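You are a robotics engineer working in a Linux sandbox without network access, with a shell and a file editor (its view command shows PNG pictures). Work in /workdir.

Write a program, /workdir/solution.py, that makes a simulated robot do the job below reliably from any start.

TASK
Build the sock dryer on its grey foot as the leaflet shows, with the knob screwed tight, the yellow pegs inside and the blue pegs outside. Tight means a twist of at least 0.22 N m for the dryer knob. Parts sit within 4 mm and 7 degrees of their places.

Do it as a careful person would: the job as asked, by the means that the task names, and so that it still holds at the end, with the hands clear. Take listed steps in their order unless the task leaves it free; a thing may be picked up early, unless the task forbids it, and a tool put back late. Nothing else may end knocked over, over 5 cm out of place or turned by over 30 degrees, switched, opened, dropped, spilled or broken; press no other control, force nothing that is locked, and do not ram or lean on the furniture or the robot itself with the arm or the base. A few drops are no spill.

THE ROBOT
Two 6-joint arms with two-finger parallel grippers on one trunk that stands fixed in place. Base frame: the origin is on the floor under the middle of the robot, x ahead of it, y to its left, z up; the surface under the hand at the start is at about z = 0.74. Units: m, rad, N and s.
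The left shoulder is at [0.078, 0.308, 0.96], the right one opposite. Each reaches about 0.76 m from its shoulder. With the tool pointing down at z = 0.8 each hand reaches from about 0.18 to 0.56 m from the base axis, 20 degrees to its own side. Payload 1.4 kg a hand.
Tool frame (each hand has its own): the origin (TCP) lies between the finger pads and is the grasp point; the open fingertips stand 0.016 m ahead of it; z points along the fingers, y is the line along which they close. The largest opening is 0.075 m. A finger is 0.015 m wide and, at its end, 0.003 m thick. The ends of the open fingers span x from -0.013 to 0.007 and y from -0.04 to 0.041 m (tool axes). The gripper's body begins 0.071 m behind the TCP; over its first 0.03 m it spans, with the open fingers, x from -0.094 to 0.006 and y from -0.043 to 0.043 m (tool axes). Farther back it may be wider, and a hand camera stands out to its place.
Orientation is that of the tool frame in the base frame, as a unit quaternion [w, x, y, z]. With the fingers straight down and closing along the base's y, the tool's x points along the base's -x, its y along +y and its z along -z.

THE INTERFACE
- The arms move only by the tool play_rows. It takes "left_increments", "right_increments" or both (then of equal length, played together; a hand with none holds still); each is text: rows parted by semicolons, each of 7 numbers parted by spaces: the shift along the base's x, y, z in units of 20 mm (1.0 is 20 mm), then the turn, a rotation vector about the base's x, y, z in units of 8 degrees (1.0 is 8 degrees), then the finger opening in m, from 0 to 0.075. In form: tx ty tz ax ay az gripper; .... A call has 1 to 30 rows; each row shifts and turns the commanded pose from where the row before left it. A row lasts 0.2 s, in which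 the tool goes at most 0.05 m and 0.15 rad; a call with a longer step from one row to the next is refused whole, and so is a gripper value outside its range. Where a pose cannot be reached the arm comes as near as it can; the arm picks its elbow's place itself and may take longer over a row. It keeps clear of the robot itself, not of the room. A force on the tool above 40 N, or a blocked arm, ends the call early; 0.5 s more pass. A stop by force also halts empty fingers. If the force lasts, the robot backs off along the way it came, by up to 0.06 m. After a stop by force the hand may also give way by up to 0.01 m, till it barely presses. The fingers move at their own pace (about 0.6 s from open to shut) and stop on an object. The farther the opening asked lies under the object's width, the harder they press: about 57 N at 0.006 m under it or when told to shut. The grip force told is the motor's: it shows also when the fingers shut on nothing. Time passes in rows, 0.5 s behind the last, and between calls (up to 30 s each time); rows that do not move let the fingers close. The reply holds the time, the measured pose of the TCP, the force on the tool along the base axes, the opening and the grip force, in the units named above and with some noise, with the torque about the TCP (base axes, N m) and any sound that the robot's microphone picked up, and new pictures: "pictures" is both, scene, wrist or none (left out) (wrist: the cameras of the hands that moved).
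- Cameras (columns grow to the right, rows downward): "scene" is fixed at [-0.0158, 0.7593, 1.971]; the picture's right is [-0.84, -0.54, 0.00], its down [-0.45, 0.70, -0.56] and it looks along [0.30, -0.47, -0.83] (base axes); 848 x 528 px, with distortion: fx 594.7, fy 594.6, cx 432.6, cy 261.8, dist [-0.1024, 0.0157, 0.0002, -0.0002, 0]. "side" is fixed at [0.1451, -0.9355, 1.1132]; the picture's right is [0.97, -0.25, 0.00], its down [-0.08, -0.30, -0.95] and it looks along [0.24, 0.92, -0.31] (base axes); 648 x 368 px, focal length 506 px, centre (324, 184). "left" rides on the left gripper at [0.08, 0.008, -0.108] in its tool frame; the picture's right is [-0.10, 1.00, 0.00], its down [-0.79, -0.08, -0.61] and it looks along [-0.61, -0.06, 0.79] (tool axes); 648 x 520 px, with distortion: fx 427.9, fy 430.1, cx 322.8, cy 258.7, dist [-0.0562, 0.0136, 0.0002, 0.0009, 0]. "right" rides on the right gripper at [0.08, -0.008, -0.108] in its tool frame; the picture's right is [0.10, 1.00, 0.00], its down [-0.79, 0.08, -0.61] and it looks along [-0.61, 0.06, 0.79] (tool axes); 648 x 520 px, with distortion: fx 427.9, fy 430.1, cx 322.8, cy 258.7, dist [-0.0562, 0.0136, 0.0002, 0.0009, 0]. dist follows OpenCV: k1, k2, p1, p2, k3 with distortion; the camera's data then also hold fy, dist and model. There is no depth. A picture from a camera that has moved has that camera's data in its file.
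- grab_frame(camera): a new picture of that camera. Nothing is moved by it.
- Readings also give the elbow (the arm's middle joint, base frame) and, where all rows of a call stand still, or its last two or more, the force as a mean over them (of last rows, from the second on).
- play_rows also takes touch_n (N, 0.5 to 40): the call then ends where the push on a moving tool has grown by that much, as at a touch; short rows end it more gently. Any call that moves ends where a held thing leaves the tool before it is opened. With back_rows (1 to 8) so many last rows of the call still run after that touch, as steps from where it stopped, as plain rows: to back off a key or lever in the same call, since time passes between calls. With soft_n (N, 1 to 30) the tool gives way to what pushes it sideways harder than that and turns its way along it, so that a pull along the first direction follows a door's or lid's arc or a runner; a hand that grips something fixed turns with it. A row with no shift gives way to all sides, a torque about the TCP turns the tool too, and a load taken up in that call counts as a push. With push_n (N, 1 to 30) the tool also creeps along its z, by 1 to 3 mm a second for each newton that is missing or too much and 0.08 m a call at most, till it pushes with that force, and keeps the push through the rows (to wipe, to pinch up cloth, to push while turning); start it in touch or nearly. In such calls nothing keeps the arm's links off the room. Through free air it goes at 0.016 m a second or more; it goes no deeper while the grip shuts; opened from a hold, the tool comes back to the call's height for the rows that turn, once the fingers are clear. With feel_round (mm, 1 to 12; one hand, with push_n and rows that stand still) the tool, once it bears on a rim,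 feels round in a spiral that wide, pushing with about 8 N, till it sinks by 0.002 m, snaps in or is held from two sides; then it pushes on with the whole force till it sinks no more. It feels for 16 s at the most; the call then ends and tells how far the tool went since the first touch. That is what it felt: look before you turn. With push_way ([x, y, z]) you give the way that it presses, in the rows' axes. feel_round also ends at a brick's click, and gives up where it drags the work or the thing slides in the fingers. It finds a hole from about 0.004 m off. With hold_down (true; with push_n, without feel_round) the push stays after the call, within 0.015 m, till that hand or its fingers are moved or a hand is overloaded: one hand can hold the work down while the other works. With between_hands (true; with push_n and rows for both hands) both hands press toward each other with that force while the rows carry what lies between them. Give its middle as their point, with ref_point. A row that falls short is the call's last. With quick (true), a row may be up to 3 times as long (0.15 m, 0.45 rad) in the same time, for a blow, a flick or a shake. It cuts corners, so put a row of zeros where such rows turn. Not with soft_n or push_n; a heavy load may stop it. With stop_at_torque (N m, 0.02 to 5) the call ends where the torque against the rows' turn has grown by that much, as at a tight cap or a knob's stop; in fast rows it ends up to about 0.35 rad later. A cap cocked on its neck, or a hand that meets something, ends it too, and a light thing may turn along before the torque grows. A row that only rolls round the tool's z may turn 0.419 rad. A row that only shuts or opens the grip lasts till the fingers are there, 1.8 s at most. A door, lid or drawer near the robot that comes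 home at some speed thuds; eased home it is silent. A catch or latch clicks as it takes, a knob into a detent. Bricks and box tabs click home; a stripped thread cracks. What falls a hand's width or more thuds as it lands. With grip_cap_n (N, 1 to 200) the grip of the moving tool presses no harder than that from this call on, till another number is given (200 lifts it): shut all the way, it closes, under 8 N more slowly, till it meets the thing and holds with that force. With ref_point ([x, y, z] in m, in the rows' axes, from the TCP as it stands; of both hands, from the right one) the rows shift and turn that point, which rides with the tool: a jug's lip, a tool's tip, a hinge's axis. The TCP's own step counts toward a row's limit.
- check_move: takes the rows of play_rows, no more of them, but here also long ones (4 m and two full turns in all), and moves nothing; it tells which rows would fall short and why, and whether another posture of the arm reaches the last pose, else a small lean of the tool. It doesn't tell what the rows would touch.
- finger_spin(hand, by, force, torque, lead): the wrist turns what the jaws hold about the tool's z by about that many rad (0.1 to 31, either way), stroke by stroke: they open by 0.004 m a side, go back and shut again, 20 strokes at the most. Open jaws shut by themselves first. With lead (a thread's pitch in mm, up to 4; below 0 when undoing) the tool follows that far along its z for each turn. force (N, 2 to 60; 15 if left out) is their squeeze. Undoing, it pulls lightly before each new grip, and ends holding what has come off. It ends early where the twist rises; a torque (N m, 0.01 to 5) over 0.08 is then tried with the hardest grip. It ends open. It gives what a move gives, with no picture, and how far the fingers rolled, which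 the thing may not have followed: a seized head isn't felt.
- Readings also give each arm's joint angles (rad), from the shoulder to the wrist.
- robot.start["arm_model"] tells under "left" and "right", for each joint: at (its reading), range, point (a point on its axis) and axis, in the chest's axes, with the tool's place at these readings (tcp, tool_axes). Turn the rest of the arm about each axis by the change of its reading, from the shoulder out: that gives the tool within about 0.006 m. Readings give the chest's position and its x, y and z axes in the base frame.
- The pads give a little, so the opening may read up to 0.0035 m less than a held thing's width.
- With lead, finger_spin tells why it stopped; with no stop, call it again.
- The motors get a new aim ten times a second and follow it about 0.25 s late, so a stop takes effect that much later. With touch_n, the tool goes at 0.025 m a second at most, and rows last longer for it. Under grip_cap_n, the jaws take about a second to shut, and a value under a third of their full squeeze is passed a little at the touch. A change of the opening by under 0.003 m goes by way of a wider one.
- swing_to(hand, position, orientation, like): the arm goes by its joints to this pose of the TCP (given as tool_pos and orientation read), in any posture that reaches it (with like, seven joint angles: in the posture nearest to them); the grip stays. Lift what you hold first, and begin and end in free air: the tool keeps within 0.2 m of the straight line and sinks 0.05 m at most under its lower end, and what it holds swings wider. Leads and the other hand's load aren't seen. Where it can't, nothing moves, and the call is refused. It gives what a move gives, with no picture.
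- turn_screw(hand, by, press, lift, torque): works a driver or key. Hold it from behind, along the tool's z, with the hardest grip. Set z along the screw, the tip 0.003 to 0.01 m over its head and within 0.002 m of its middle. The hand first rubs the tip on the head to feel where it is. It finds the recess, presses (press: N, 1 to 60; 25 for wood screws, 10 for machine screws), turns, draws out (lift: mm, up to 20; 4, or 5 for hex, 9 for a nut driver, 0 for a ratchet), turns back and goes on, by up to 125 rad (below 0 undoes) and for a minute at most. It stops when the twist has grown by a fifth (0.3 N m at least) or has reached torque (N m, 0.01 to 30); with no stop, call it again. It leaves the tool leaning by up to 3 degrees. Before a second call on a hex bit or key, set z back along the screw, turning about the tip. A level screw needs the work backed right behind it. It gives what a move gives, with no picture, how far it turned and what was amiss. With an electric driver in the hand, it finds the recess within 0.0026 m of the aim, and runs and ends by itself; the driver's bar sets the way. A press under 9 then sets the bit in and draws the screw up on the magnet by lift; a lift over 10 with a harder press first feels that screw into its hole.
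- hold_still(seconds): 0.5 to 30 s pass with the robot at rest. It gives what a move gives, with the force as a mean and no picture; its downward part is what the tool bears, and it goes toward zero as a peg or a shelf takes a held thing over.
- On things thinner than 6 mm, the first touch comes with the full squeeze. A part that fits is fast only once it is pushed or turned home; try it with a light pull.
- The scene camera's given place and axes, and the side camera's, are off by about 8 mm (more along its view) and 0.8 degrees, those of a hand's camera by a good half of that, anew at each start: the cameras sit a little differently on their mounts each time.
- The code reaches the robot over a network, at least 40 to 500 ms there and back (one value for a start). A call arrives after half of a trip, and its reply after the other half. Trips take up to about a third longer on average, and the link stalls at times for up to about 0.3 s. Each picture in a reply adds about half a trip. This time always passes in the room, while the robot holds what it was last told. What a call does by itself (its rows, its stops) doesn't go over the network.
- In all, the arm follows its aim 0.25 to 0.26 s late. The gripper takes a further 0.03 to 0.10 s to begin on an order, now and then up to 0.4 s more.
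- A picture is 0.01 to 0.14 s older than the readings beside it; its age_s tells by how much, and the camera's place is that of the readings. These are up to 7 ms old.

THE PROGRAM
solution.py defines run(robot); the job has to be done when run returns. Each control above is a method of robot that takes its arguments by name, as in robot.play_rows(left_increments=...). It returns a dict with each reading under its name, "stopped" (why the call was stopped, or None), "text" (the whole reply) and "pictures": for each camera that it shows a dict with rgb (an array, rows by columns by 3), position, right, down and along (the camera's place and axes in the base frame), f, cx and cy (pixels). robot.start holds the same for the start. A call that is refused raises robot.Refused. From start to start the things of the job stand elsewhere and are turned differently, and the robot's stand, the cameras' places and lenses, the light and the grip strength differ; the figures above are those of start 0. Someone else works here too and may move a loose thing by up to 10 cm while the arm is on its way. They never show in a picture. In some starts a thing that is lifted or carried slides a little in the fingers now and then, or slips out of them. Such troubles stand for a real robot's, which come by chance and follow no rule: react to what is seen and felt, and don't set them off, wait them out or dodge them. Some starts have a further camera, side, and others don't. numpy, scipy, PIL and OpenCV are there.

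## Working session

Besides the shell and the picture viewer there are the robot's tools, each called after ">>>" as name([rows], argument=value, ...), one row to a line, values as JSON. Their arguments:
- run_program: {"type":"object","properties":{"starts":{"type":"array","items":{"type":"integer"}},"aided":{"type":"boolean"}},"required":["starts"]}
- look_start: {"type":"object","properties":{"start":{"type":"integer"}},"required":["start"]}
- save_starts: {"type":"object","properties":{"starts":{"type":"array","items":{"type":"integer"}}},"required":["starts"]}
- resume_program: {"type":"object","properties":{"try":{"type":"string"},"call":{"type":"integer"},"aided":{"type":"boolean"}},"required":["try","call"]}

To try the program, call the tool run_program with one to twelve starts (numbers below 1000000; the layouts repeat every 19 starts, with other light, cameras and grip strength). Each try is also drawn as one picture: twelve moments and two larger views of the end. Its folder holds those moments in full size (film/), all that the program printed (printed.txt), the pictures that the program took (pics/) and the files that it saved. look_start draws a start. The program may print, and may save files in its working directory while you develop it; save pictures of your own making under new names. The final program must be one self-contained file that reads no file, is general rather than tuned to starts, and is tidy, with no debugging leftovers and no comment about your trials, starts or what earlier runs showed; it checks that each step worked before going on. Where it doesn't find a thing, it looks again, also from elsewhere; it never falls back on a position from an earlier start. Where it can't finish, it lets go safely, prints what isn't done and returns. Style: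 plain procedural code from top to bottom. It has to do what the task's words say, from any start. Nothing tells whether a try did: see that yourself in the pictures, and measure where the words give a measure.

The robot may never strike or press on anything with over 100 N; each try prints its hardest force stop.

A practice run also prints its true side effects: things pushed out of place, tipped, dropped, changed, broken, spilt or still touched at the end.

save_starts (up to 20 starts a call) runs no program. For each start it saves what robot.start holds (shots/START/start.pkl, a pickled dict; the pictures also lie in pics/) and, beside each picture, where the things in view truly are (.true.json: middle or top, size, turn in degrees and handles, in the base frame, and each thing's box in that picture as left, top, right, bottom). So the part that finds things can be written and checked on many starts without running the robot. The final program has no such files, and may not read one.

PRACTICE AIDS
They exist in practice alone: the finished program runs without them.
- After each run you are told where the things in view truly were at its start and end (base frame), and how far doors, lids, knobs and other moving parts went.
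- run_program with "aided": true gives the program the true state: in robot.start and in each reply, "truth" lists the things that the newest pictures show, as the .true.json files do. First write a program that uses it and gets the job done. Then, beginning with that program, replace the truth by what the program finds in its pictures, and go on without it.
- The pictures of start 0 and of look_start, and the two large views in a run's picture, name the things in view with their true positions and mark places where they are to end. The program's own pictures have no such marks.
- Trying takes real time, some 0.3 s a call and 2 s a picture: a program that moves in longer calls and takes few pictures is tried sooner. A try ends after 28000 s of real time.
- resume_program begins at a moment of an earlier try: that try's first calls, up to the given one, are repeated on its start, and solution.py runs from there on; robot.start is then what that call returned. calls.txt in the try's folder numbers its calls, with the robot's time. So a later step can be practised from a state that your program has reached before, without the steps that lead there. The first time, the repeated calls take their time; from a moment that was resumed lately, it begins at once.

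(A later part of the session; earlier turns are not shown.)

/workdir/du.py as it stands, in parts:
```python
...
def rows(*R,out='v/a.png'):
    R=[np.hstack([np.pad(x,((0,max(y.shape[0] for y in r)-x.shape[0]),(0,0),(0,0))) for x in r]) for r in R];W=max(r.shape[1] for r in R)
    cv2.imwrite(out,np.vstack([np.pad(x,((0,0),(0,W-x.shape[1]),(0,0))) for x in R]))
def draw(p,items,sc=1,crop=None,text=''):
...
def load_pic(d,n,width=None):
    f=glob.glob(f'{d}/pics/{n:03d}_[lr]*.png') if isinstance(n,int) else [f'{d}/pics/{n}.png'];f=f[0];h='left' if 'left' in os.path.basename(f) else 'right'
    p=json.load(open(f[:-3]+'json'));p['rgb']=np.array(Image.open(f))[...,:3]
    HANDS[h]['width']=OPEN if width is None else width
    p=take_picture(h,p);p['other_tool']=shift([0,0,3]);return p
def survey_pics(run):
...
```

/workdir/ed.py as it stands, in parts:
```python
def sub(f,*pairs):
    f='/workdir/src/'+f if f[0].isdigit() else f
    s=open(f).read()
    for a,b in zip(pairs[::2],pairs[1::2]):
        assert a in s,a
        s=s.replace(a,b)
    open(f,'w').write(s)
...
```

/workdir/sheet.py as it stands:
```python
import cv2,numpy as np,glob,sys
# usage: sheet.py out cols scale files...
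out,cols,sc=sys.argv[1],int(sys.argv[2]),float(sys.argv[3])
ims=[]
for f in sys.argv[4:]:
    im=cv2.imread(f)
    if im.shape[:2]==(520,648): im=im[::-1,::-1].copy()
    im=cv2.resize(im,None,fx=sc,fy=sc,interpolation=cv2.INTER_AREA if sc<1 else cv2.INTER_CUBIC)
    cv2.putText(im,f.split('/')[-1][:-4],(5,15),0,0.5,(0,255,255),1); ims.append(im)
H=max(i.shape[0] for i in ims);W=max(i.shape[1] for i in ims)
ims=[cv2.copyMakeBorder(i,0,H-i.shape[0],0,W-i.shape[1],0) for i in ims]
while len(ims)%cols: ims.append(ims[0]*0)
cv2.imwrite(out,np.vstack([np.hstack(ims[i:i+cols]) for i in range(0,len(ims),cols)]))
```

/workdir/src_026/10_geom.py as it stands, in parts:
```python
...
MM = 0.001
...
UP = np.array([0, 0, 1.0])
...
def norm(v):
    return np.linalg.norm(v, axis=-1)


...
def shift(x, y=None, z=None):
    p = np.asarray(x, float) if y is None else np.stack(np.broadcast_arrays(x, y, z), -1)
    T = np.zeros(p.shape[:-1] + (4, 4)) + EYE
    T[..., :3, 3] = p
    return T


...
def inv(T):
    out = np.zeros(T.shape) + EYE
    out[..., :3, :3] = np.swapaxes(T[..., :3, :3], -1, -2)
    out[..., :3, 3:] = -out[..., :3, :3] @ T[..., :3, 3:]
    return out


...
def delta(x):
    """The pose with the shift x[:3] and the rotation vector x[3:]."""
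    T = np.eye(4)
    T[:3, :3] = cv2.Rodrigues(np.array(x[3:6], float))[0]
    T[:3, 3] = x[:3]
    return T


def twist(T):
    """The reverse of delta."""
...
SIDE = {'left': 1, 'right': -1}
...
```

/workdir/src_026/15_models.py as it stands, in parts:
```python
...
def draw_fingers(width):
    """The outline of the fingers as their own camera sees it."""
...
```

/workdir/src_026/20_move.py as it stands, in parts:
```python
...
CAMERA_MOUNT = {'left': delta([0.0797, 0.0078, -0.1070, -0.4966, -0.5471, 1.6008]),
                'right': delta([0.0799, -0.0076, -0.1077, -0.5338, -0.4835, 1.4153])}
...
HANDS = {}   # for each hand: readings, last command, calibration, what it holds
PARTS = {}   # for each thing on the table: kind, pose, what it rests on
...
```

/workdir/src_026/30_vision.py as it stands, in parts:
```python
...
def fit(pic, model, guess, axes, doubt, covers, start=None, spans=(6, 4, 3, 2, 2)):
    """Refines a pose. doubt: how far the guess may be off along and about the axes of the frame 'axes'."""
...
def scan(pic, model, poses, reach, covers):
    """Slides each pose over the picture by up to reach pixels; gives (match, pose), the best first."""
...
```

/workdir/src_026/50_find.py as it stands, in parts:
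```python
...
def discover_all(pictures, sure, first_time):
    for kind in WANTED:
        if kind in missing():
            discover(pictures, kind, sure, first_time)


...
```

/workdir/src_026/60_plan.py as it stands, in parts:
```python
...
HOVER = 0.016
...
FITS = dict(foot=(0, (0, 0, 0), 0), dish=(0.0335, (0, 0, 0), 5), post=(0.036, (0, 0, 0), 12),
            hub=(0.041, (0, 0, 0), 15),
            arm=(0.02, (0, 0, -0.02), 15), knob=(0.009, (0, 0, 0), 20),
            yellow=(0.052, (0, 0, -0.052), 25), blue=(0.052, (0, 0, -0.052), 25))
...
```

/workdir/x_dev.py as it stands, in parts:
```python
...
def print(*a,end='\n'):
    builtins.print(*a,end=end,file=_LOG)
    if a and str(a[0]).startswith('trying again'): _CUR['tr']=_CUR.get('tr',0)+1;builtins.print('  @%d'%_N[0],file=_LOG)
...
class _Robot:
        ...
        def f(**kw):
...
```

View /workdir/v/b.png

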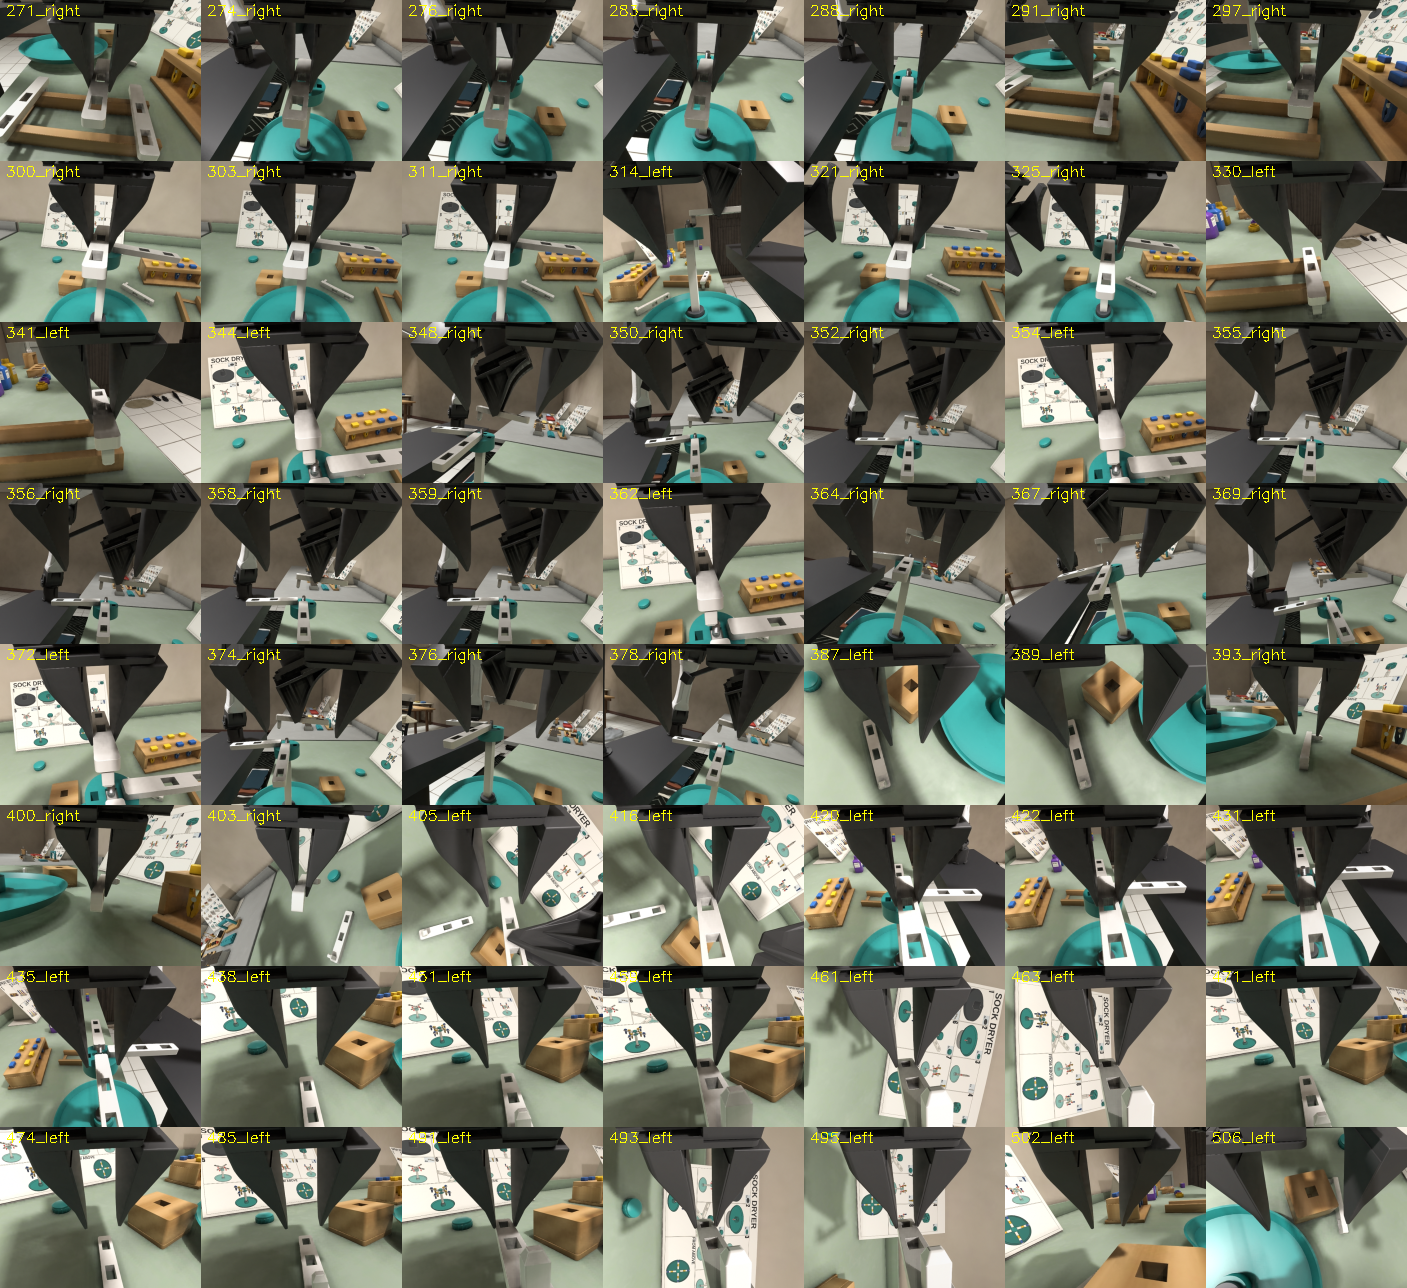

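```bash
cd /workdir && cat > t106.py <<'E'
from du import *
import sys
run=sys.argv[1]
d,P=survey_pics(run)
for h in SIDE:
    print(h,'mount',(twist(inv(CAMERA_MOUNT[h])@HANDS[h]['mount'])*[1e3,1e3,1e3,57,57,57]).round(2))
    ims=[]
    for pic in [p for p in P if p['hand']==h]:
        pic=dict(pic,T=pic['tool']@CAMERA_MOUNT[h])
        model = draw_fingers(pic['width'])
        _, start = scan(pic, model, [pic['tool'] @ shift(UP * z) for z in np.arange(-16, 17, 2) * MM], 40, [])[0]
        found = fit(pic, model, pic['tool'], pic['T'], [0.006] * 3 + [0.005] * 3, [], start)
        print('  %.2f %.2f'%(found['score'],found['match']),(twist(inv(CAMERA_MOUNT[h])@inv(found['T']) @ pic['T'])*[1e3,1e3,1e3,57,57,57]).round(2))
        ims.append(draw(pic,[(model,found['T'],[])],.7))
    if h==sys.argv[2]: rows(ims[:3],ims[3:])
E
python t106.py 026_start127 left; sed -n 200,228p src/15_models.py; grep -n "CAMERA_MOUNT" src/*.py; cat runs/026_start127/pics/000_left.json
```

```text
left mount [ 5.54  4.25  0.47 -0.02  0.03 -0.01]
  0.27 0.34 [ 5.82  4.22  0.45 -0.04  0.04  0.  ]
  0.38 0.47 [-3.8   5.87 -5.97 -0.07 -0.02 -0.01]
  0.27 0.38 [ 5.57  4.4   0.69 -0.02  0.03 -0.  ]
  0.20 0.37 [-2.74  5.24 -1.99 -0.03 -0.01  0.02]
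  0.28 0.28 [-5.56  3.01 -1.14  0.   -0.02  0.04]
  0.35 0.50 [ 6.52  4.6  -2.45 -0.03  0.04  0.  ]
right mount [-0.73 -4.77 -2.29  0.08 -0.    0.01]
  0.70 0.98 [-0.69 -4.77 -2.31  0.09 -0.01  0.  ]
  0.73 0.96 [-0.74 -4.76 -2.29  0.09  0.01  0.02]
  0.59 0.98 [-0.73 -4.77 -2.28  0.08 -0.    0.01]
  0.42 0.99 [-0.72 -4.82 -2.3   0.06 -0.01  0.01]
  0.70 0.99 [-0.73 -4.74 -2.31  0.09 -0.   -0.  ]
  0.61 0.98 [-0.7  -4.78 -2.32  0.07 -0.01  0.01]
def draw_fingers(width):
    """The outline of the fingers as their own camera sees it."""
    corners = [(6.16, 24.68, -53.31), (5.94, 7.43, -11.63), (5.73, 2.6, 16.13), (5.21, 0, 15.59),
               (-5.13, 0, 15.62), (-17.66, 0, 1.51), (-45.11, 1.85, -29)]
    edges = []
    for s in (1, -1):
        points = [(x, s * (width / MM / 2 + t), z) for x, t, z in corners]
        edges += [line(a, b, [1, 0, 0], [1, 0, 0], n) for a, b, n in zip(points, points[1:], (20, 14, 3, 5, 10, 10))]
    return make_model(PLAIN, edges, [])


def gripper_solids(width):
    return [s - np.c_[np.zeros((len(s), 3)), s[:, 1] * side * width / 2] for s, side in zip(GRIPPER, (1, -1, 0))]


FINGER = [(5.7, 0, 16), (5.7, 2.6, 16), (-5.1, 0, 16), (-5.1, 2.6, 16), (6.2, 0, -56), (6.2, 26, -56), (-68, 0, -56),
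          (-68, 26, -56)]
GRIPPER = [hull(np.array(FINGER) * [1, s, 1])
           for s in (1, -1)] + [hull(list(itertools.product((-94, 10), (-68, 68), (-55, -90))))]
PLATE = (-30, 0, 192, 437, 796, 862)   # the robot's own
PLATE_SOLIDS = [hull(block_corners(PLATE))]
SLOTS = (0.0441, 0.0841)
STAND_PITCH = 0.046
STAND_PLACES = [shift([(k - 1.5) * STAND_PITCH, y, 0.068]) for y in (-0.024, 0.024) for k in range(4)]
POST_IN_BLOCK = shift(UP * 0.006)
MODELS = dict(foot=draw_foot(), dish=draw_dish(), post=draw_post(), hub=draw_hub(), arm=draw_arm(), knob=draw_knob(),
              yellow=draw_peg(YELLOW), blue=draw_peg(BLUE), stand=draw_stand(), rack=draw_rack(), block=draw_block(),
              leaflet=draw_leaflet())
HEADS = dict(yellow=draw_peg_head(YELLOW), blue=draw_peg_head(BLUE))
src/20_move.py:13:CAMERA_MOUNT = {'left': delta([0.0797, 0.0078, -0.1070, -0.4966, -0.5471, 1.6008]),
src/20_move.py:75:                           mount=CAMERA_MOUNT[hand], opening=OPEN, holds=None, place=None)
src/30_vision.py:211:    read = delta(twist(frame(pic['right'], pic['down'], pic['along'], pic['position']))) @ inv(CAMERA_MOUNT[hand])
{"position": [0.2323, 0.1243, 1.0696], "right": [0.1045, 0.9944, -0.0131], "down": [0.7862, -0.0745, 0.6135], "along": [0.6091, -0.0744, -0.7896], "f": 427.9, "cx": 322.8, "cy": 258.7, "fy": 430.1, "dist": [-0.0562, 0.0136, 0.0002, 0.0009, 0], "model": "radial", "age_s": 0.038}
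```

View /workdir/v/a.png

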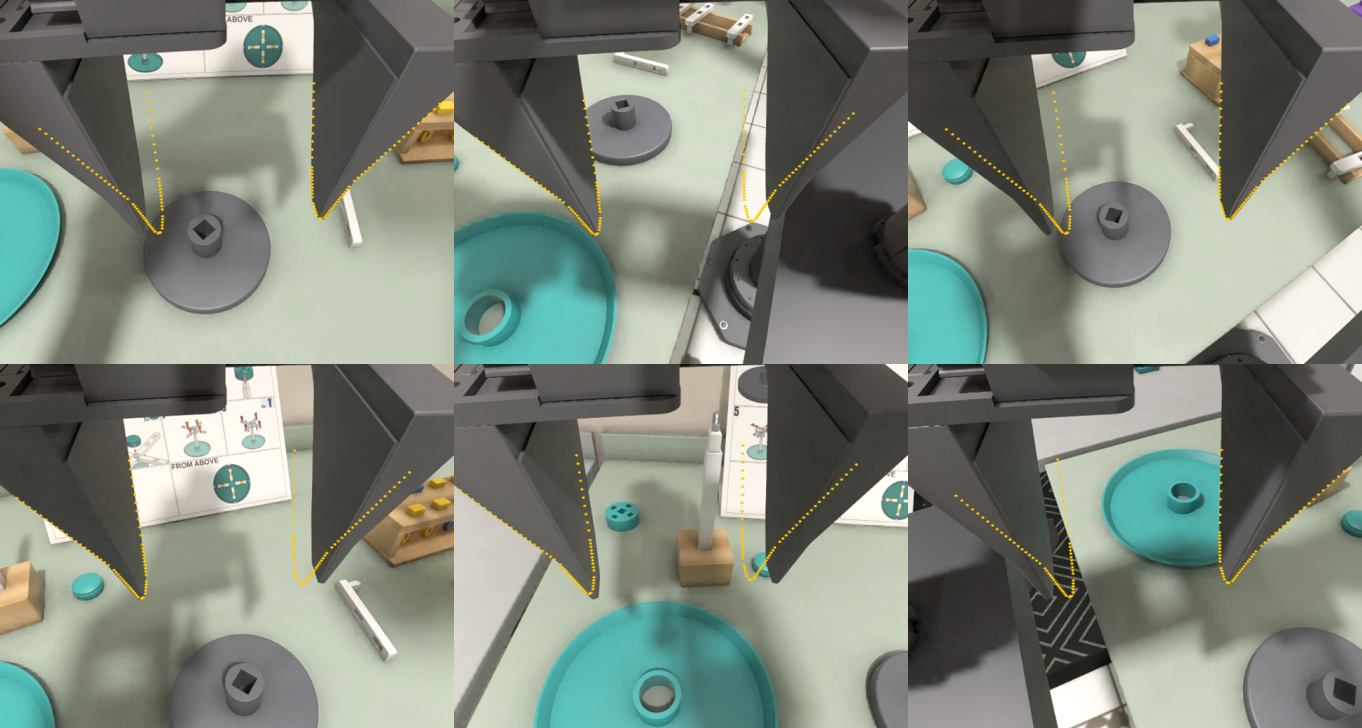

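```bash
cd /workdir && python - <<'E'
from ed import *
sub('src/30_vision.py','''        _, start = scan(pic, model, [pic['tool'] @ shift(UP * z) for z in np.arange(-16, 17, 2) * MM], 40, [])[0]
        found = fit(pic, model, pic['tool'], pic['T'], [0.006] * 3 + [0.005] * 3, [], start)
        fits.append((found['score'], twist(inv(found['T']) @ pic['T'])))
''','''        poses = shift(np.outer(np.arange(-40, 41, 2) * MM, pic['T'][:3, 2])) @ pic['tool']
        found = max((fit(pic, model, pic['tool'], pic['T'], [0.006, 0.006, 0.012] + [0.005] * 3, [], start)
                     for _, start in scan(pic, model, poses, 60, [])[:3]), key=lambda f: f['match'])
        fits.append((found['match'], twist(inv(found['T']) @ pic['T'])))
''')
E
python build.py x_dev.py; cat > t107.py <<'E'
from du import *
import sys
def old(hand,pictures):
    fits = []
    for pic in pictures:
        model = draw_fingers(pic['width'])
        _, start = scan(pic, model, [pic['tool'] @ shift(UP * z) for z in np.arange(-16, 17, 2) * MM], 40, [])[0]
        found = fit(pic, model, pic['tool'], pic['T'], [0.006] * 3 + [0.005] * 3, [], start)
        fits.append((found['score'], twist(inv(found['T']) @ pic['T'])))
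    fits.sort(key=lambda f: -f[0])
    return delta(np.median([f[1] for f in fits[:3]], axis=0))
for d in sorted(glob.glob('runs/02[1-6]_start*'))[int(sys.argv[1])::2]:
    run=os.path.basename(d);t=time.process_time();d,P=survey_pics(run);out=[]
    for h in SIDE:
        Ph=[p for p in P if p['hand']==h];m=HANDS[h]['mount']
        M=[fit(p,draw_fingers(p['width']),p['tool'],p['T'],[1e-5]*6,[],None,(2,))['match'] for p in Ph]
        o=old(h,[dict(p,T=p['tool']@CAMERA_MOUNT[h]) for p in Ph[:4]])
        out.append('%s %.2f d%.1f'%((twist(inv(CAMERA_MOUNT[h])@m)[:3]*1e3).round(1),np.median(M),norm(twist(inv(o)@m)[:3])*1e3))
    print(run[:3],run[9:],*out,flush=True)
E
(python t107.py 0 > a0.txt & python t107.py 1 > a1.txt; wait); cat a0.txt a1.txt | sort
```

```text
2970 lines
Still running in the background as job /tmp/bash_jobs.1000/38215ea833ed (pid 13869).
```

```bash
cd /workdir/runs/026_start124/pics && python /workdir/sheet.py /workdir/v/b.png 7 0.31 $(ls *.png | sort -n | grep -v "scene\|side" | head -84 | tail -63); cat /workdir/x_dev.py
```

```text
import pickle,time,os,traceback,builtins
STOP=None
MAXCALLS=1400
VERBOSE=False
np.set_printoptions(precision=1,suppress=True,linewidth=200)
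_TXT=open('texts.txt','w',buffering=1);_LOG=open('log.txt','w',buffering=1);_N=[0];_P=[0];_CUR={}
def print(*a,end='\n'):
    builtins.print(*a,end=end,file=_LOG)
    if a and str(a[0]).startswith('trying again'): _CUR['tr']=_CUR.get('tr',0)+1;builtins.print('  @%d'%_N[0],file=_LOG)
def say(*a): builtins.print(*a);print(*a)
class _Robot:
    def __init__(s,r): s.r=r;s.start=r.start;s.Refused=r.Refused
    def __getattr__(s,k):
        def f(**kw):
            _N[0]+=1;_CUR['n']=_CUR.get('n',0)+1
            if _CUR['n']>MAXCALLS: raise SystemExit('too many calls')
            r=getattr(s.r,k)(**kw)
            builtins.print(_N[0],k,{a:(b.count(';')+1 if 'incr' in a else b) for a,b in kw.items()},r.get('text','')[:1500].replace('\n',' | '),file=_TXT)
            if 'out of reach' in r.get('text',''): print('  [%d %s]'%(_N[0],r['text'].split('out of reach')[1].split('\n')[0][36:]))
            if r.get('stopped'): print('  [%d stopped: %s]'%(_N[0],r['stopped']))
            for key in r:
                if 'sound' in key and r[key]: print('  [%d %s]'%(_N[0],r[key]))
            if r.get('truth'): _CUR['truth']=r['truth']
            return r
        return f
def _overlay():
    p=_CUR.pop('pic',None)
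    if p is None: return
    pickle.dump(dict(pic={a:b for a,b in p.items() if a not in('layers','drawn','rgb','fits','snap')},fits=p.pop('fits',{}),snap=p.pop('snap',None)),open('f%04d.pkl'%p['n'],'wb'))
    im=cv2.resize((255*(p['rgb'][...,::-1]/255.)**0.75).astype(np.uint8),None,fx=2,fy=2,interpolation=cv2.INTER_CUBIC);t=''
    for key,(uv,cr,sc) in p.pop('drawn',{}).items():
        t+=' %s%d'%(key,sc*100)
        for u,c in zip(uv,cr): cv2.circle(im,tuple((((u+.5)*2-.5)*16).astype(int)),16,(0,200,255) if c else (0,0,255),-1,cv2.LINE_AA,4)
    im=im[::-1,::-1].copy();cv2.putText(im,'%d'%p['n']+t,(4,30),0,1,(0,255,255),2);cv2.imwrite('o%04d.jpg'%p['n'],im,[1,88])
_take=take_picture;_fit=fit;_OPEN=[]
def take_picture(hand,pic=None):
    while len(_OPEN)>1: _CUR['pic']=_OPEN.pop(0);_overlay()
    p=_take(hand,pic);p['n']=_N[0];_OPEN.append(p);_P[0]+=1
    p['snap']=({h:{a:b for a,b in v.items() if a not in('lens','prior')} for h,v in HANDS.items()},{n:dict(v,model=None,failed=0) for n,v in PARTS.items()})
    return p
def fit(pic,model,guess,axes,doubt,covers,start=None,spans=(6,4,3,2,2)):
    f=_fit(pic,model,guess,axes,doubt,covers,start,spans)
    if f['count'] and any(pic is p for p in _OPEN):
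        key=next((k for k,m in list(MODELS.items())+list(HEADS.items()) if np.array_equal(m['blocks'],model['blocks'])),'f')[:3]+('' if len(model['blocks'])!=2 or model['colour']!=PLAIN else '%d'%(carry(guess,model['middle'])[:2].sum()*25%10))
        _,_,uv,_,cr=outline(pic,model,f['T'],covers);old=pic.setdefault('fits',{}).get(key)
        if old is None or f['evidence']>old['evidence']:
            pic.setdefault('drawn',{})[key]=(uv,cr,f['match']);pic['fits'][key]=dict(T=f['T'],guess=guess,axes=axes,doubt=doubt,cov=covers,match=f['match'],score=f['score'],count=f['count'],evidence=f['evidence'],n=len(model['edges']))
    return f
def checkpoint(k):
    S={a:b for a,b in STATE.items() if a not in('robot','aligned','reply')};H={h:dict(v,lens={a:b for a,b in v['lens'].items() if a not in('layers','drawn','fits','snap')}) for h,v in HANDS.items()}
    pickle.dump((k,_N[0],S,H,{n:dict(p,model=None) for n,p in PARTS.items()}),open('cp%d.pkl'%_N[0],'wb'));print('== step',k,'call',_N[0],'pics',_P[0],'cpu %.0f'%time.process_time())
_open=open_steps
def open_steps():
    s=_open();k=s[0][0] if s else 'end'
    if k!=_CUR.get('step') and 'lens' in HANDS['left']: _CUR['step']=k;checkpoint(k)
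    if k==STOP: raise SystemExit('stop')
    return s
_run=run
def run(robot):
    try: _run(_Robot(robot))
    except BaseException as e:
        print(traceback.format_exc());say('ended:',repr(e)[:200])
    say('step',_CUR.get('step'),'calls',_N[0],'cpu %.0f'%time.process_time(),'troubles',_CUR.get('tr',0))
    while _OPEN: _CUR['pic']=_OPEN.pop(0);_overlay()
```

View /workdir/v/b.png

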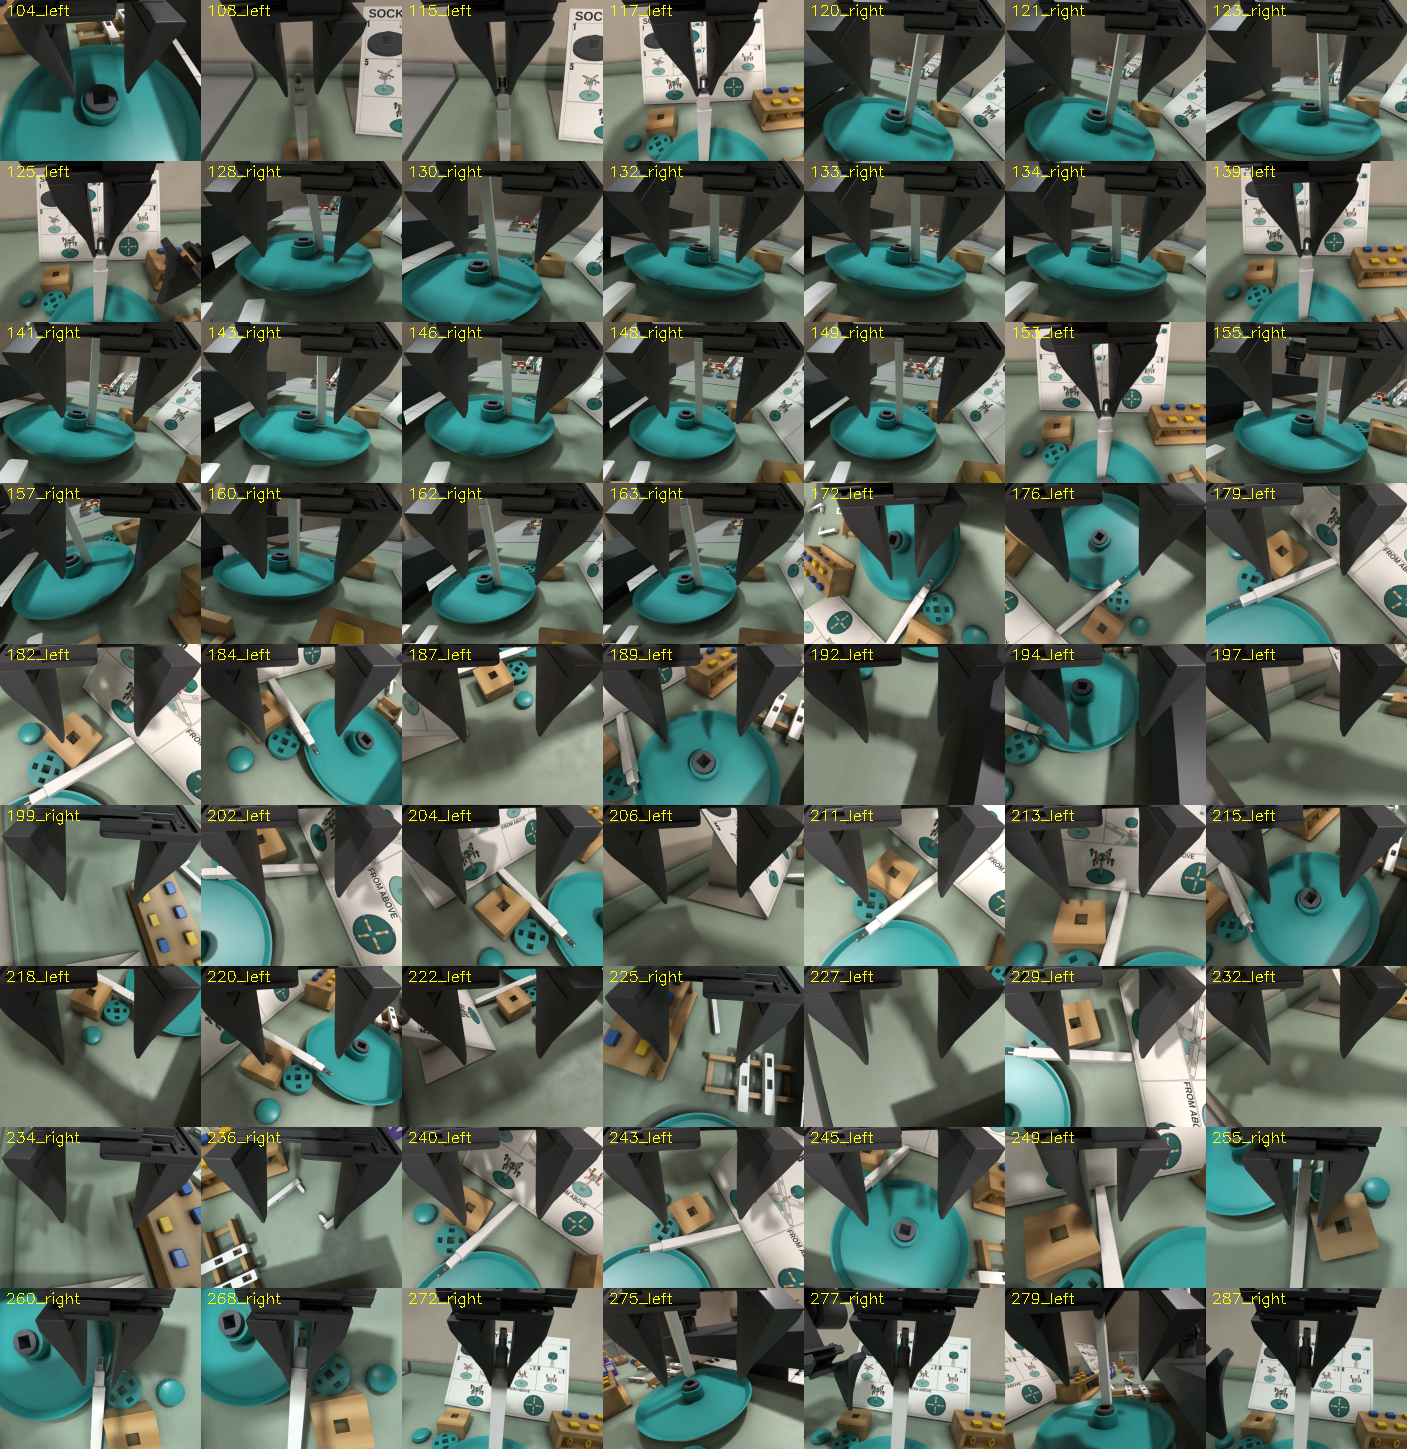

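```bash
cd /workdir; sort a0.txt a1.txt | cut -c1-100
```

```text
021 58 [ 2.1 -0.6  3.6] 0.96 d0.1 [ 3.8 -4.5 -5.7] 0.86 d0.3
021 59 [0.1 0.4 5.5] 0.97 d0.1 [ 5.3  5.3 -9.8] 0.98 d0.1
021 60 [1.4 0.1 1.9] 0.83 d0.0 [-3.  -3.8  1.1] 0.87 d0.1
021 61 [ 3.   4.7 -8. ] 0.96 d0.3 [-4.2 -4.  -0.2] 0.97 d0.1
021 62 [ 4.7 -1.2 -1.6] 0.98 d0.0 [-0.   0.7  2.9] 0.98 d0.1
021 63 [-0.1  5.7  0.9] 0.97 d0.1 [2.3 1.2 5. ] 0.97 d0.0
021 64 [-6.   0.1  7.3] 1.00 d0.1 [-2.9 -0.  -0.6] 0.98 d0.0
021 65 [ 1.  -1.3  7.8] 0.98 d0.1 [0.9 0.8 7.3] 0.99 d0.1
021 66 [-1.5 -2.   0.2] 0.98 d0.0 [-2.6 -4.3  8. ] 0.59 d2.1
021 67 [ 3.1 -0.7 10. ] 0.96 d0.1 [ 4.4 -3.1 -5.5] 0.94 d0.1
021 68 [-3.5  1.  10.5] 1.00 d0.1 [-5.8 -3.7  3.2] 0.97 d0.1
021 69 [-4.7  1.3  7.1] 0.99 d0.1 [ 4.5 -0.7  4.5] 0.99 d0.1
022 70 [ 0.7  2.1 -3.7] 0.98 d0.1 [ 2.9  1.6 -6.5] 0.90 d0.5
022 71 [-1.5  2.6 -0.7] 0.98 d0.0 [-1.4 -3.3  0.3] 0.97 d0.1
022 72 [ 0.2 -0.3 -3.1] 0.96 d0.1 [ 0.9  3.8 -1.8] 0.97 d0.1
022 73 [-5.9  2.5  5.5] 0.90 d0.2 [ 2.2 -1.4  2.4] 0.92 d0.0
022 74 [  2.3   2.5 -11.2] 0.97 d0.2 [-3.3  1.6 -2.2] 0.97 d0.1
022 75 [2.4 0.2 7.3] 0.87 d0.1 [-4.9 -1.1 -1.9] 0.98 d0.1
022 76 [ 4.1 -2.3 -8.3] 0.96 d0.3 [-2.  -3.6 -4.1] 0.88 d0.2
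022 77 [-2.2 -1.6  1.6] 0.89 d0.1 [-2.4  0.3 -3.5] 0.91 d0.3
022 78 [-3.2  4.6 -4.3] 0.97 d0.1 [ -3.1   4.3 -10.4] 0.97 d0.4
022 79 [-2.   0.9 -1.8] 0.82 d0.1 [ 3.4 -2.3  3.8] 0.97 d0.1
022 80 [ -0.6   0.4 -10.2] 0.93 d0.4 [ 2.   1.4 -3.1] 0.94 d0.1
022 81 [-0.2  5.  -0.3] 0.91 d0.0 [-6.4 -5.1  4.1] 0.96 d0.1
023 82 [-0.5  5.7  0.9] 0.95 d0.0 [-0.5 -1.5  6.9] 0.81 d0.1
023 83 [ 1.6 -3.5  5.1] 0.93 d0.1 [-1.3  2.1  5.3] 0.91 d0.2
023 84 [-2.4  2.8  1.3] 0.91 d0.0 [ 0.4  1.1 -1. ] 0.94 d0.1
023 85 [-2.5 -2.9  8.2] 0.53 d1.4 [-2.5  0.5 -1.4] 0.95 d0.0
023 86 [ 2.1  1.8 -4.1] 0.90 d0.1 [-0.6 -4.6 -0. ] 0.96 d0.0
023 87 [-2.3 -0.5 -5.8] 0.95 d0.1 [-2.2 -0.1  1. ] 0.98 d0.0
023 88 [ 6.  -2.8 -1.4] 0.96 d0.0 [ 0.1  0.  -4.4] 0.96 d0.1
023 89 [-4.9  2.   0.5] 0.95 d0.1 [ 3.2 -2.2 -2. ] 0.93 d0.0
023 90 [0.1 3.7 5. ] 0.80 d0.1 [-1.3 -1.9  0.8] 0.98 d0.0
023 91 [ 0.3 -4.6 -1.4] 0.97 d0.1 [-2.1 -3.7  6.8] 0.95 d0.1
023 92 [-4.1 -2.1  8.1] 0.99 d0.1 [-5.3 -1.4  1.8] 0.94 d0.1
023 93 [ 3.9 -3.1  7.1] 0.96 d0.1 [ 1.5  3.2 -0.2] 0.90 d0.1
024 100 [ 0.5  4.1 -7.8] 0.97 d0.2 [ 1.3 -1.2 10.6] 0.99 d0.3
024 101 [-4.4 -0.1 -1.9] 0.97 d0.0 [ 1.3 -9.6  2.1] 0.65 d0.2
024 102 [-0.6  0.6  2.9] 0.98 d0.0 [-0.6  1.3 -2.9] 0.91 d0.0
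024 103 [-0.4  2.  -1.4] 0.89 d0.0 [ 5.  -0.4 -1.3] 0.95 d0.0
024 104 [ 1.3  1.5 -4.3] 0.97 d0.1 [-2.8  0.7 -7.3] 0.98 d0.1
024 105 [  3.7   1.4 -11.3] 0.90 d0.4 [ -2.4  -6.8 -10. ] 0.98 d0.2
024 94 [ -1.2  -5.  -11.2] 0.98 d0.2 [ 2.7 -0.2 -0.3] 0.97 d0.0
024 95 [ 1.1  1.9 -1.5] 0.95 d0.0 [-0.5  1.9 -3.3] 0.90 d0.1
024 96 [0.3 1.7 1.9] 0.94 d0.0 [ 4.3 -1.5  4.7] 0.99 d0.2
024 97 [ -4.    2.5 -10.1] 0.98 d0.1 [ 3.8 -0.9 -4.2] 0.98 d0.1
024 98 [1.3 1.2 6.5] 0.94 d0.1 [-0.1  0.4  7.8] 0.95 d0.1
024 99 [-1.2  1.7 -6.2] 0.98 d0.1 [ 0.7 -2.2 10.1] 0.98 d0.2
025 106 [3.2 1.8 2.3] 0.96 d0.0 [ 3.  -1.  -0.9] 0.98 d0.0
025 107 [-2.6  0.4 -3.2] 0.54 d1.1 [ 1.   1.3 -5.1] 0.98 d0.1
025 108 [-1.4  2.1  2.8] 0.91 d0.0 [-0.3  2.   3.9] 0.98 d0.0
025 109 [-0.4 -0.3  2.9] 0.97 d0.1 [ 5.7 -2.3  0.2] 0.88 d0.1
025 110 [1.5 1.6 8.8] 0.97 d0.1 [-1.9 -0.4 -2.6] 0.93 d0.1
025 111 [ 1.6 -3.7 -4.5] 0.96 d0.0 [ 2.9 -3.7 -8.3] 0.81 d0.7
025 112 [-2.   0.3 -5.5] 0.97 d0.1 [-5.7 -4.2 -1.3] 0.83 d0.0
025 113 [ 0.9 -5.4 -0.2] 0.96 d0.1 [ 0.7  4.1 -5.2] 0.97 d0.1
025 114 [-0.3  2.3  6.8] 0.91 d0.1 [-0.6  2.   0.7] 0.98 d0.0
025 115 [-0.2  0.6 -7.2] 0.98 d0.1 [ 2.7 -5.  -0.5] 0.95 d0.0
025 116 [1.8 2.  0.7] 0.97 d0.0 [ 0.1  1.  -2.2] 0.97 d0.0
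025 117 [-1.6  1.8 -0. ] 0.98 d0.0 [ 1.9  1.3 -1.5] 0.97 d0.0
026 118 [ 1.1  5.9 -1.1] 0.97 d0.0 [ 3.3 -2.5 -0. ] 0.96 d0.0
026 119 [ 3.9  3.7 10.2] 0.96 d0.1 [-0.9  0.   5.1] 0.98 d0.1
026 120 [-3.5 -2.5 -0.4] 0.98 d0.0 [ 0.   0.3 -2.3] 0.91 d0.0
026 121 [6.  1.1 6.3] 0.84 d0.0 [-2.9  0.5  0.1] 0.98 d0.0
026 122 [-4.7 -1.6 -3.9] 0.98 d0.0 [-1.3  0.1 -0.8] 0.94 d0.0
026 123 [-0.5 -1.1 -3.6] 0.98 d0.0 [ 2.3 -1.3  4.2] 0.80 d0.4
026 124 [-0.3 -1.2  6.4] 0.93 d0.1 [-2.8  2.5  1.1] 0.96 d0.0
026 125 [-2.7  1.5 -5.3] 0.74 d0.7 [ 0.1 -1.5  1.4] 0.98 d0.0
026 126 [-5.1  3.4 -4.1] 0.96 d0.1 [ 1.6 -2.6  7.6] 0.98 d0.1
026 127 [ 1.7  2.6 14.7] 0.99 d14.9 [-0.7 -4.8 -2.3] 0.98 d0.0
026 128 [-3.2  4.8 -7.8] 0.74 d0.3 [-2.1  0.5  6. ] 0.97 d0.1
026 129 [-0.6  1.5 -0.2] 0.84 d0.1 [-2.2  0.  -2.3] 0.96 d0.0
```

```bash
cd /workdir/runs/026_start124/pics && python /workdir/sheet.py /workdir/v/b.png 3 0.72 108_left.png 115_left.png 117_left.png 120_right.png 125_left.png 132_right.png; sed -n 85,112p ../calls.txt | tr '\n' ';'
```

```text
85 185.5 s play_rows;86 185.9 s grab_frame;87 188.2 s play_rows;88 189.6 s play_rows;89 191.5 s play_rows;90 192.9 s play_rows;91 195.6 s play_rows;92 196.1 s grab_frame;93 202.4 s play_rows;94 202.9 s grab_frame;95 209.5 s play_rows;96 209.9 s grab_frame;97 210.8 s grab_frame;98 213.1 s play_rows;99 213.6 s grab_frame;100 217.2 s play_rows;101 217.7 s grab_frame;102 221.4 s play_rows;103 221.9 s grab_frame;104 224.3 s play_rows;105 224.7 s grab_frame;106 227.2 s play_rows;107 227.6 s grab_frame;108 229.2 s grab_frame;109 237.3 s grab_frame;110 252.1 s play_rows;111 253.9 s play_rows;112 254.3 s grab_frame;
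```

View /workdir/v/b.png

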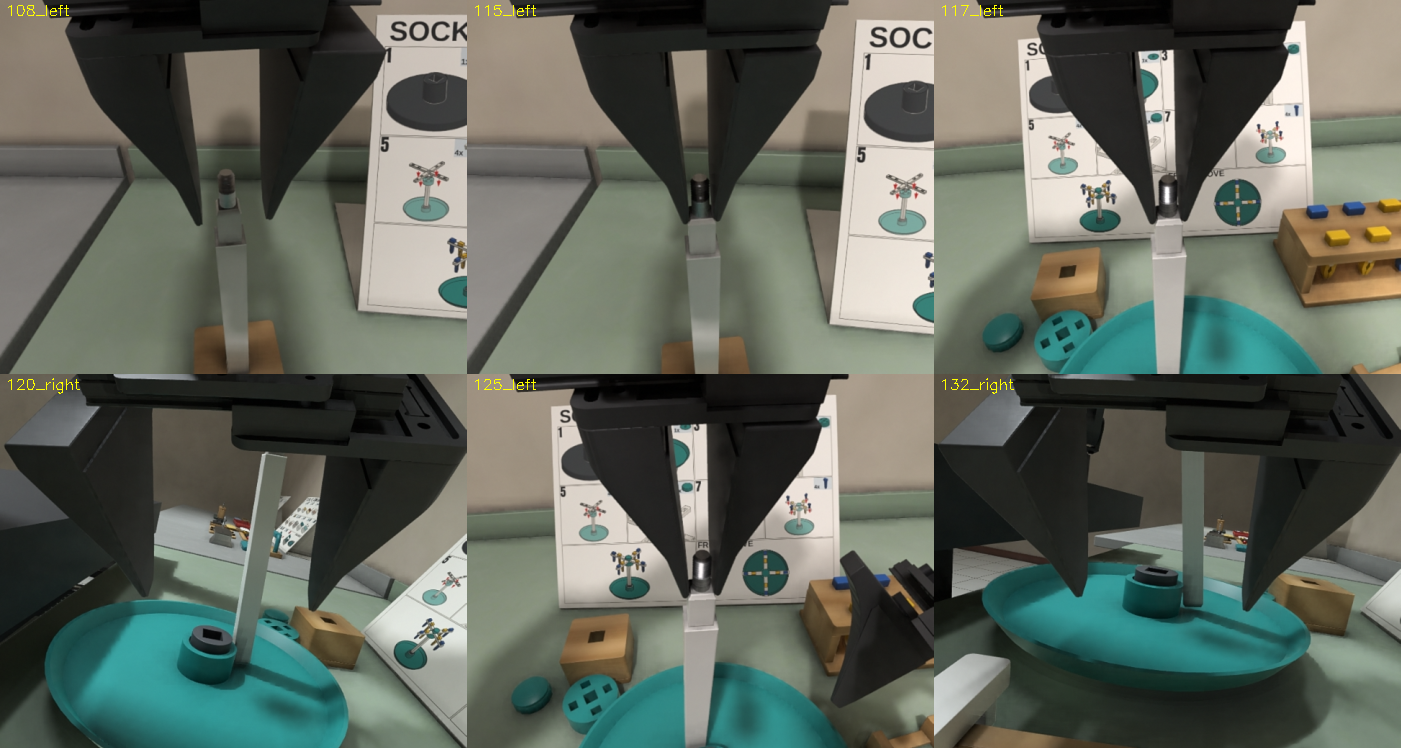

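```bash
cd /workdir; cat > t108.py <<'E'
from du import *
d,P=survey_pics('026_start124');discover_all(P,.65,True)
print('post',PARTS['post']['T'][:3,3]*1e3, 'HOVER',HOVER,FITS['post'])
for n in (104,108,115,117,125,139,153,272,277,287):
    p=load_pic(d,n,.012);print(n,p['hand'],(p['tool'][:3,3]*1e3).round(),p['tool'][:3,2])
E
python t108.py; sed -n 119,127p src/15_models.py; sed -n 40,80p src/60_plan.py; sed -n 115,126p src/60_plan.py
```

```text
post [467.14 348.9  745.95] HOVER 0.016 (0.036, (0, 0, 0), 12)
104 left [289.  13. 818.] [ 0.    0.01 -1.  ]
108 left [449. 343. 962.] [ 0.31  0.06 -0.95]
115 left [464. 347. 966.] [ 0.3   0.06 -0.95]
117 left [297.  18. 976.] [ 0.35  0.03 -0.94]
125 left [290.  16. 976.] [ 0.34  0.01 -0.94]
139 left [298.  16. 978.] [ 0.25 -0.02 -0.97]
153 left [307.  16. 978.] [ 0.19 -0.03 -0.98]
272 right [281.  12. 976.] [ 0.59 -0.02 -0.81]
277 right [280.  13. 968.] [ 0.61 -0.01 -0.79]
287 right [281.  15. 971.] [ 0.62 -0.   -0.79]
def draw_post():
    brim, neck = rectangle((0, 0), 8, 8, 2), rectangle((0, 0), 6, 6, 177)
    edges = [column([(6, 6, 0), (8, 8, 2), (8, 8, 177)], (1, 45), 3, 9),
             column([(6, 6, 177), (6, 6, 196), (4.9, 4.9, 198)], (6, 1), top=6), flanks(3.5, 198, 216, 5)]
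    edges += [line(brim[i], brim[(i + 1) % 4], FACES[i], FACES[i] - UP, 7) for i in range(4)]
    edges += [line(neck[i], neck[(i + 1) % 4], FACES[i], UP, 6, kind=CONCAVE) for i in range(4)]
    return make_model(PLAIN, edges, [(0, 0, 8, 8, 2, 177), (0, 0, 6, 6, 177, 197), (0, 0, 3.5, 0, 197, 218)])


def list_grips(kind):
    X, Y = np.eye(3)[:2]
    all_round = turns(24)[:, :3, 0]
    if kind == 'foot':
        return [g for y in all_round for g in grips_about(UP * 35, y, 34, [7])]
    if kind == 'dish':
        return [g for y in all_round for g in grips_about(UP * 16, y, 46.3, [7])]
    if kind == 'knob':
        return [g for y in all_round for g in grips_about(UP * 9, y, 40, [11.5, 13])]
    if kind == 'hub':
        return ([g for y in all_round for g in grips_about(UP * 12, y, 56, [7, 12])] +
                [g for x in all_round[3::6] for s in (1, -1)
                 for g in grips_about(UP * 11 + 20 * x, s * UP, 22, [9], 1, False, 15)])
    if kind == 'post':
        return [g for y in (X, Y, -X, -Y) for z, cost in ((166, 0), (150, 0.3), (105, 0.5), (50, 0.8))
                for g in grips_about(UP * z, y, 16, [4, 11], cost, step=6)]
    if kind == 'arm':
        return ([g for x in (14, 24, 34, 47, 64, 85) for s in (1, -1)
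                 for g in grips_about(X * x + UP * 5, s * Y, 18, [6, 10, 13], 0.012 * abs(x - 26))] +
                [g for x, cost in ((14, 0.1), (25, 0), (64, 0), (96, 0.4)) for s in (1, -1)
                 for g in grips_about(X * x + UP * 5, s * UP, 10, [9.5, 13], cost, False)] +
                [g for x in (14, 26, 64, 97) for s in (1, -1) for roll in (-77, -66, -46, -35, -20, 20, 35, 46, 66, 77)
                 for g in grips_about(X * x + UP * 5, s * turn(0, roll * DEG)[:3, 1], 19.5 if abs(roll) < 50 else 14,
                                      [8, 11] if abs(roll) < 50 else [12, 16], AWKWARD, False, 15)] +
                low_grips(kind, np.array(rests_of(kind))[[0, 2, 4, 8]], [X * x + UP * 5 for x in (28, 62, 94)]))
    return ([g for z in (7, 8.5, 10) for s in (1, -1)
             for g in grips_about(UP * z, s * X, 22, [10, 13], 0.15 * (z - 7), step=5)] +
            [g for z in (7, 8.5) for s in (1, -1) for g in grips_about(UP * z, s * Y, 14, [10, 13], 0.15 * (z - 7))] +
            [g for y, width in ((X, 15.5), (-X, 15.5), (Y, 9), (-Y, 9)) for z in (-8, -30)
             for g in grips_about(UP * z, y, width - (z < -20) * abs(y[0]) * 2.5, [8, 13], 0.6, False, 15)] +
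            low_grips(kind, rests_of(kind)[::2], [UP * z for z in (6, -8, -24, -38)]))


# For each kind: how deep it goes into its place, the point that goes in first, and the tool's best lean for that.
FITS = dict(foot=(0, (0, 0, 0), 0), dish=(0.0335, (0, 0, 0), 5), post=(0.036, (0, 0, 0), 12),
            hub=(0.041, (0, 0, 0), 15),
            arm=(0.02, (0, 0, -0.02), 15), knob=(0.009, (0, 0, 0), 20),
            yellow=(0.052, (0, 0, -0.052), 25), blue=(0.052, (0, 0, -0.052), 25))


def grips(kind):


def lifted(name, on, at):
    """The tool poses at which a thing gripped at these is free: out of its hole, or off the table
    and from under the plate or the dryer's arms."""
    if on:
        return shift(UP * (0.055 if name in ('post', 'hub') else 0.066)) @ at
    if fitted('arm') and level_at(at[..., :3, 3].reshape(-1, 3).mean(0)) > TABLE:
        return shift(UP * 0.018) @ at @ shift(-UP * 0.03)
    return shift(np.clip(0.225 - at[..., 0, 3], 0, 0.06), 0, 0.04) @ at if name != 'foot' else at
```

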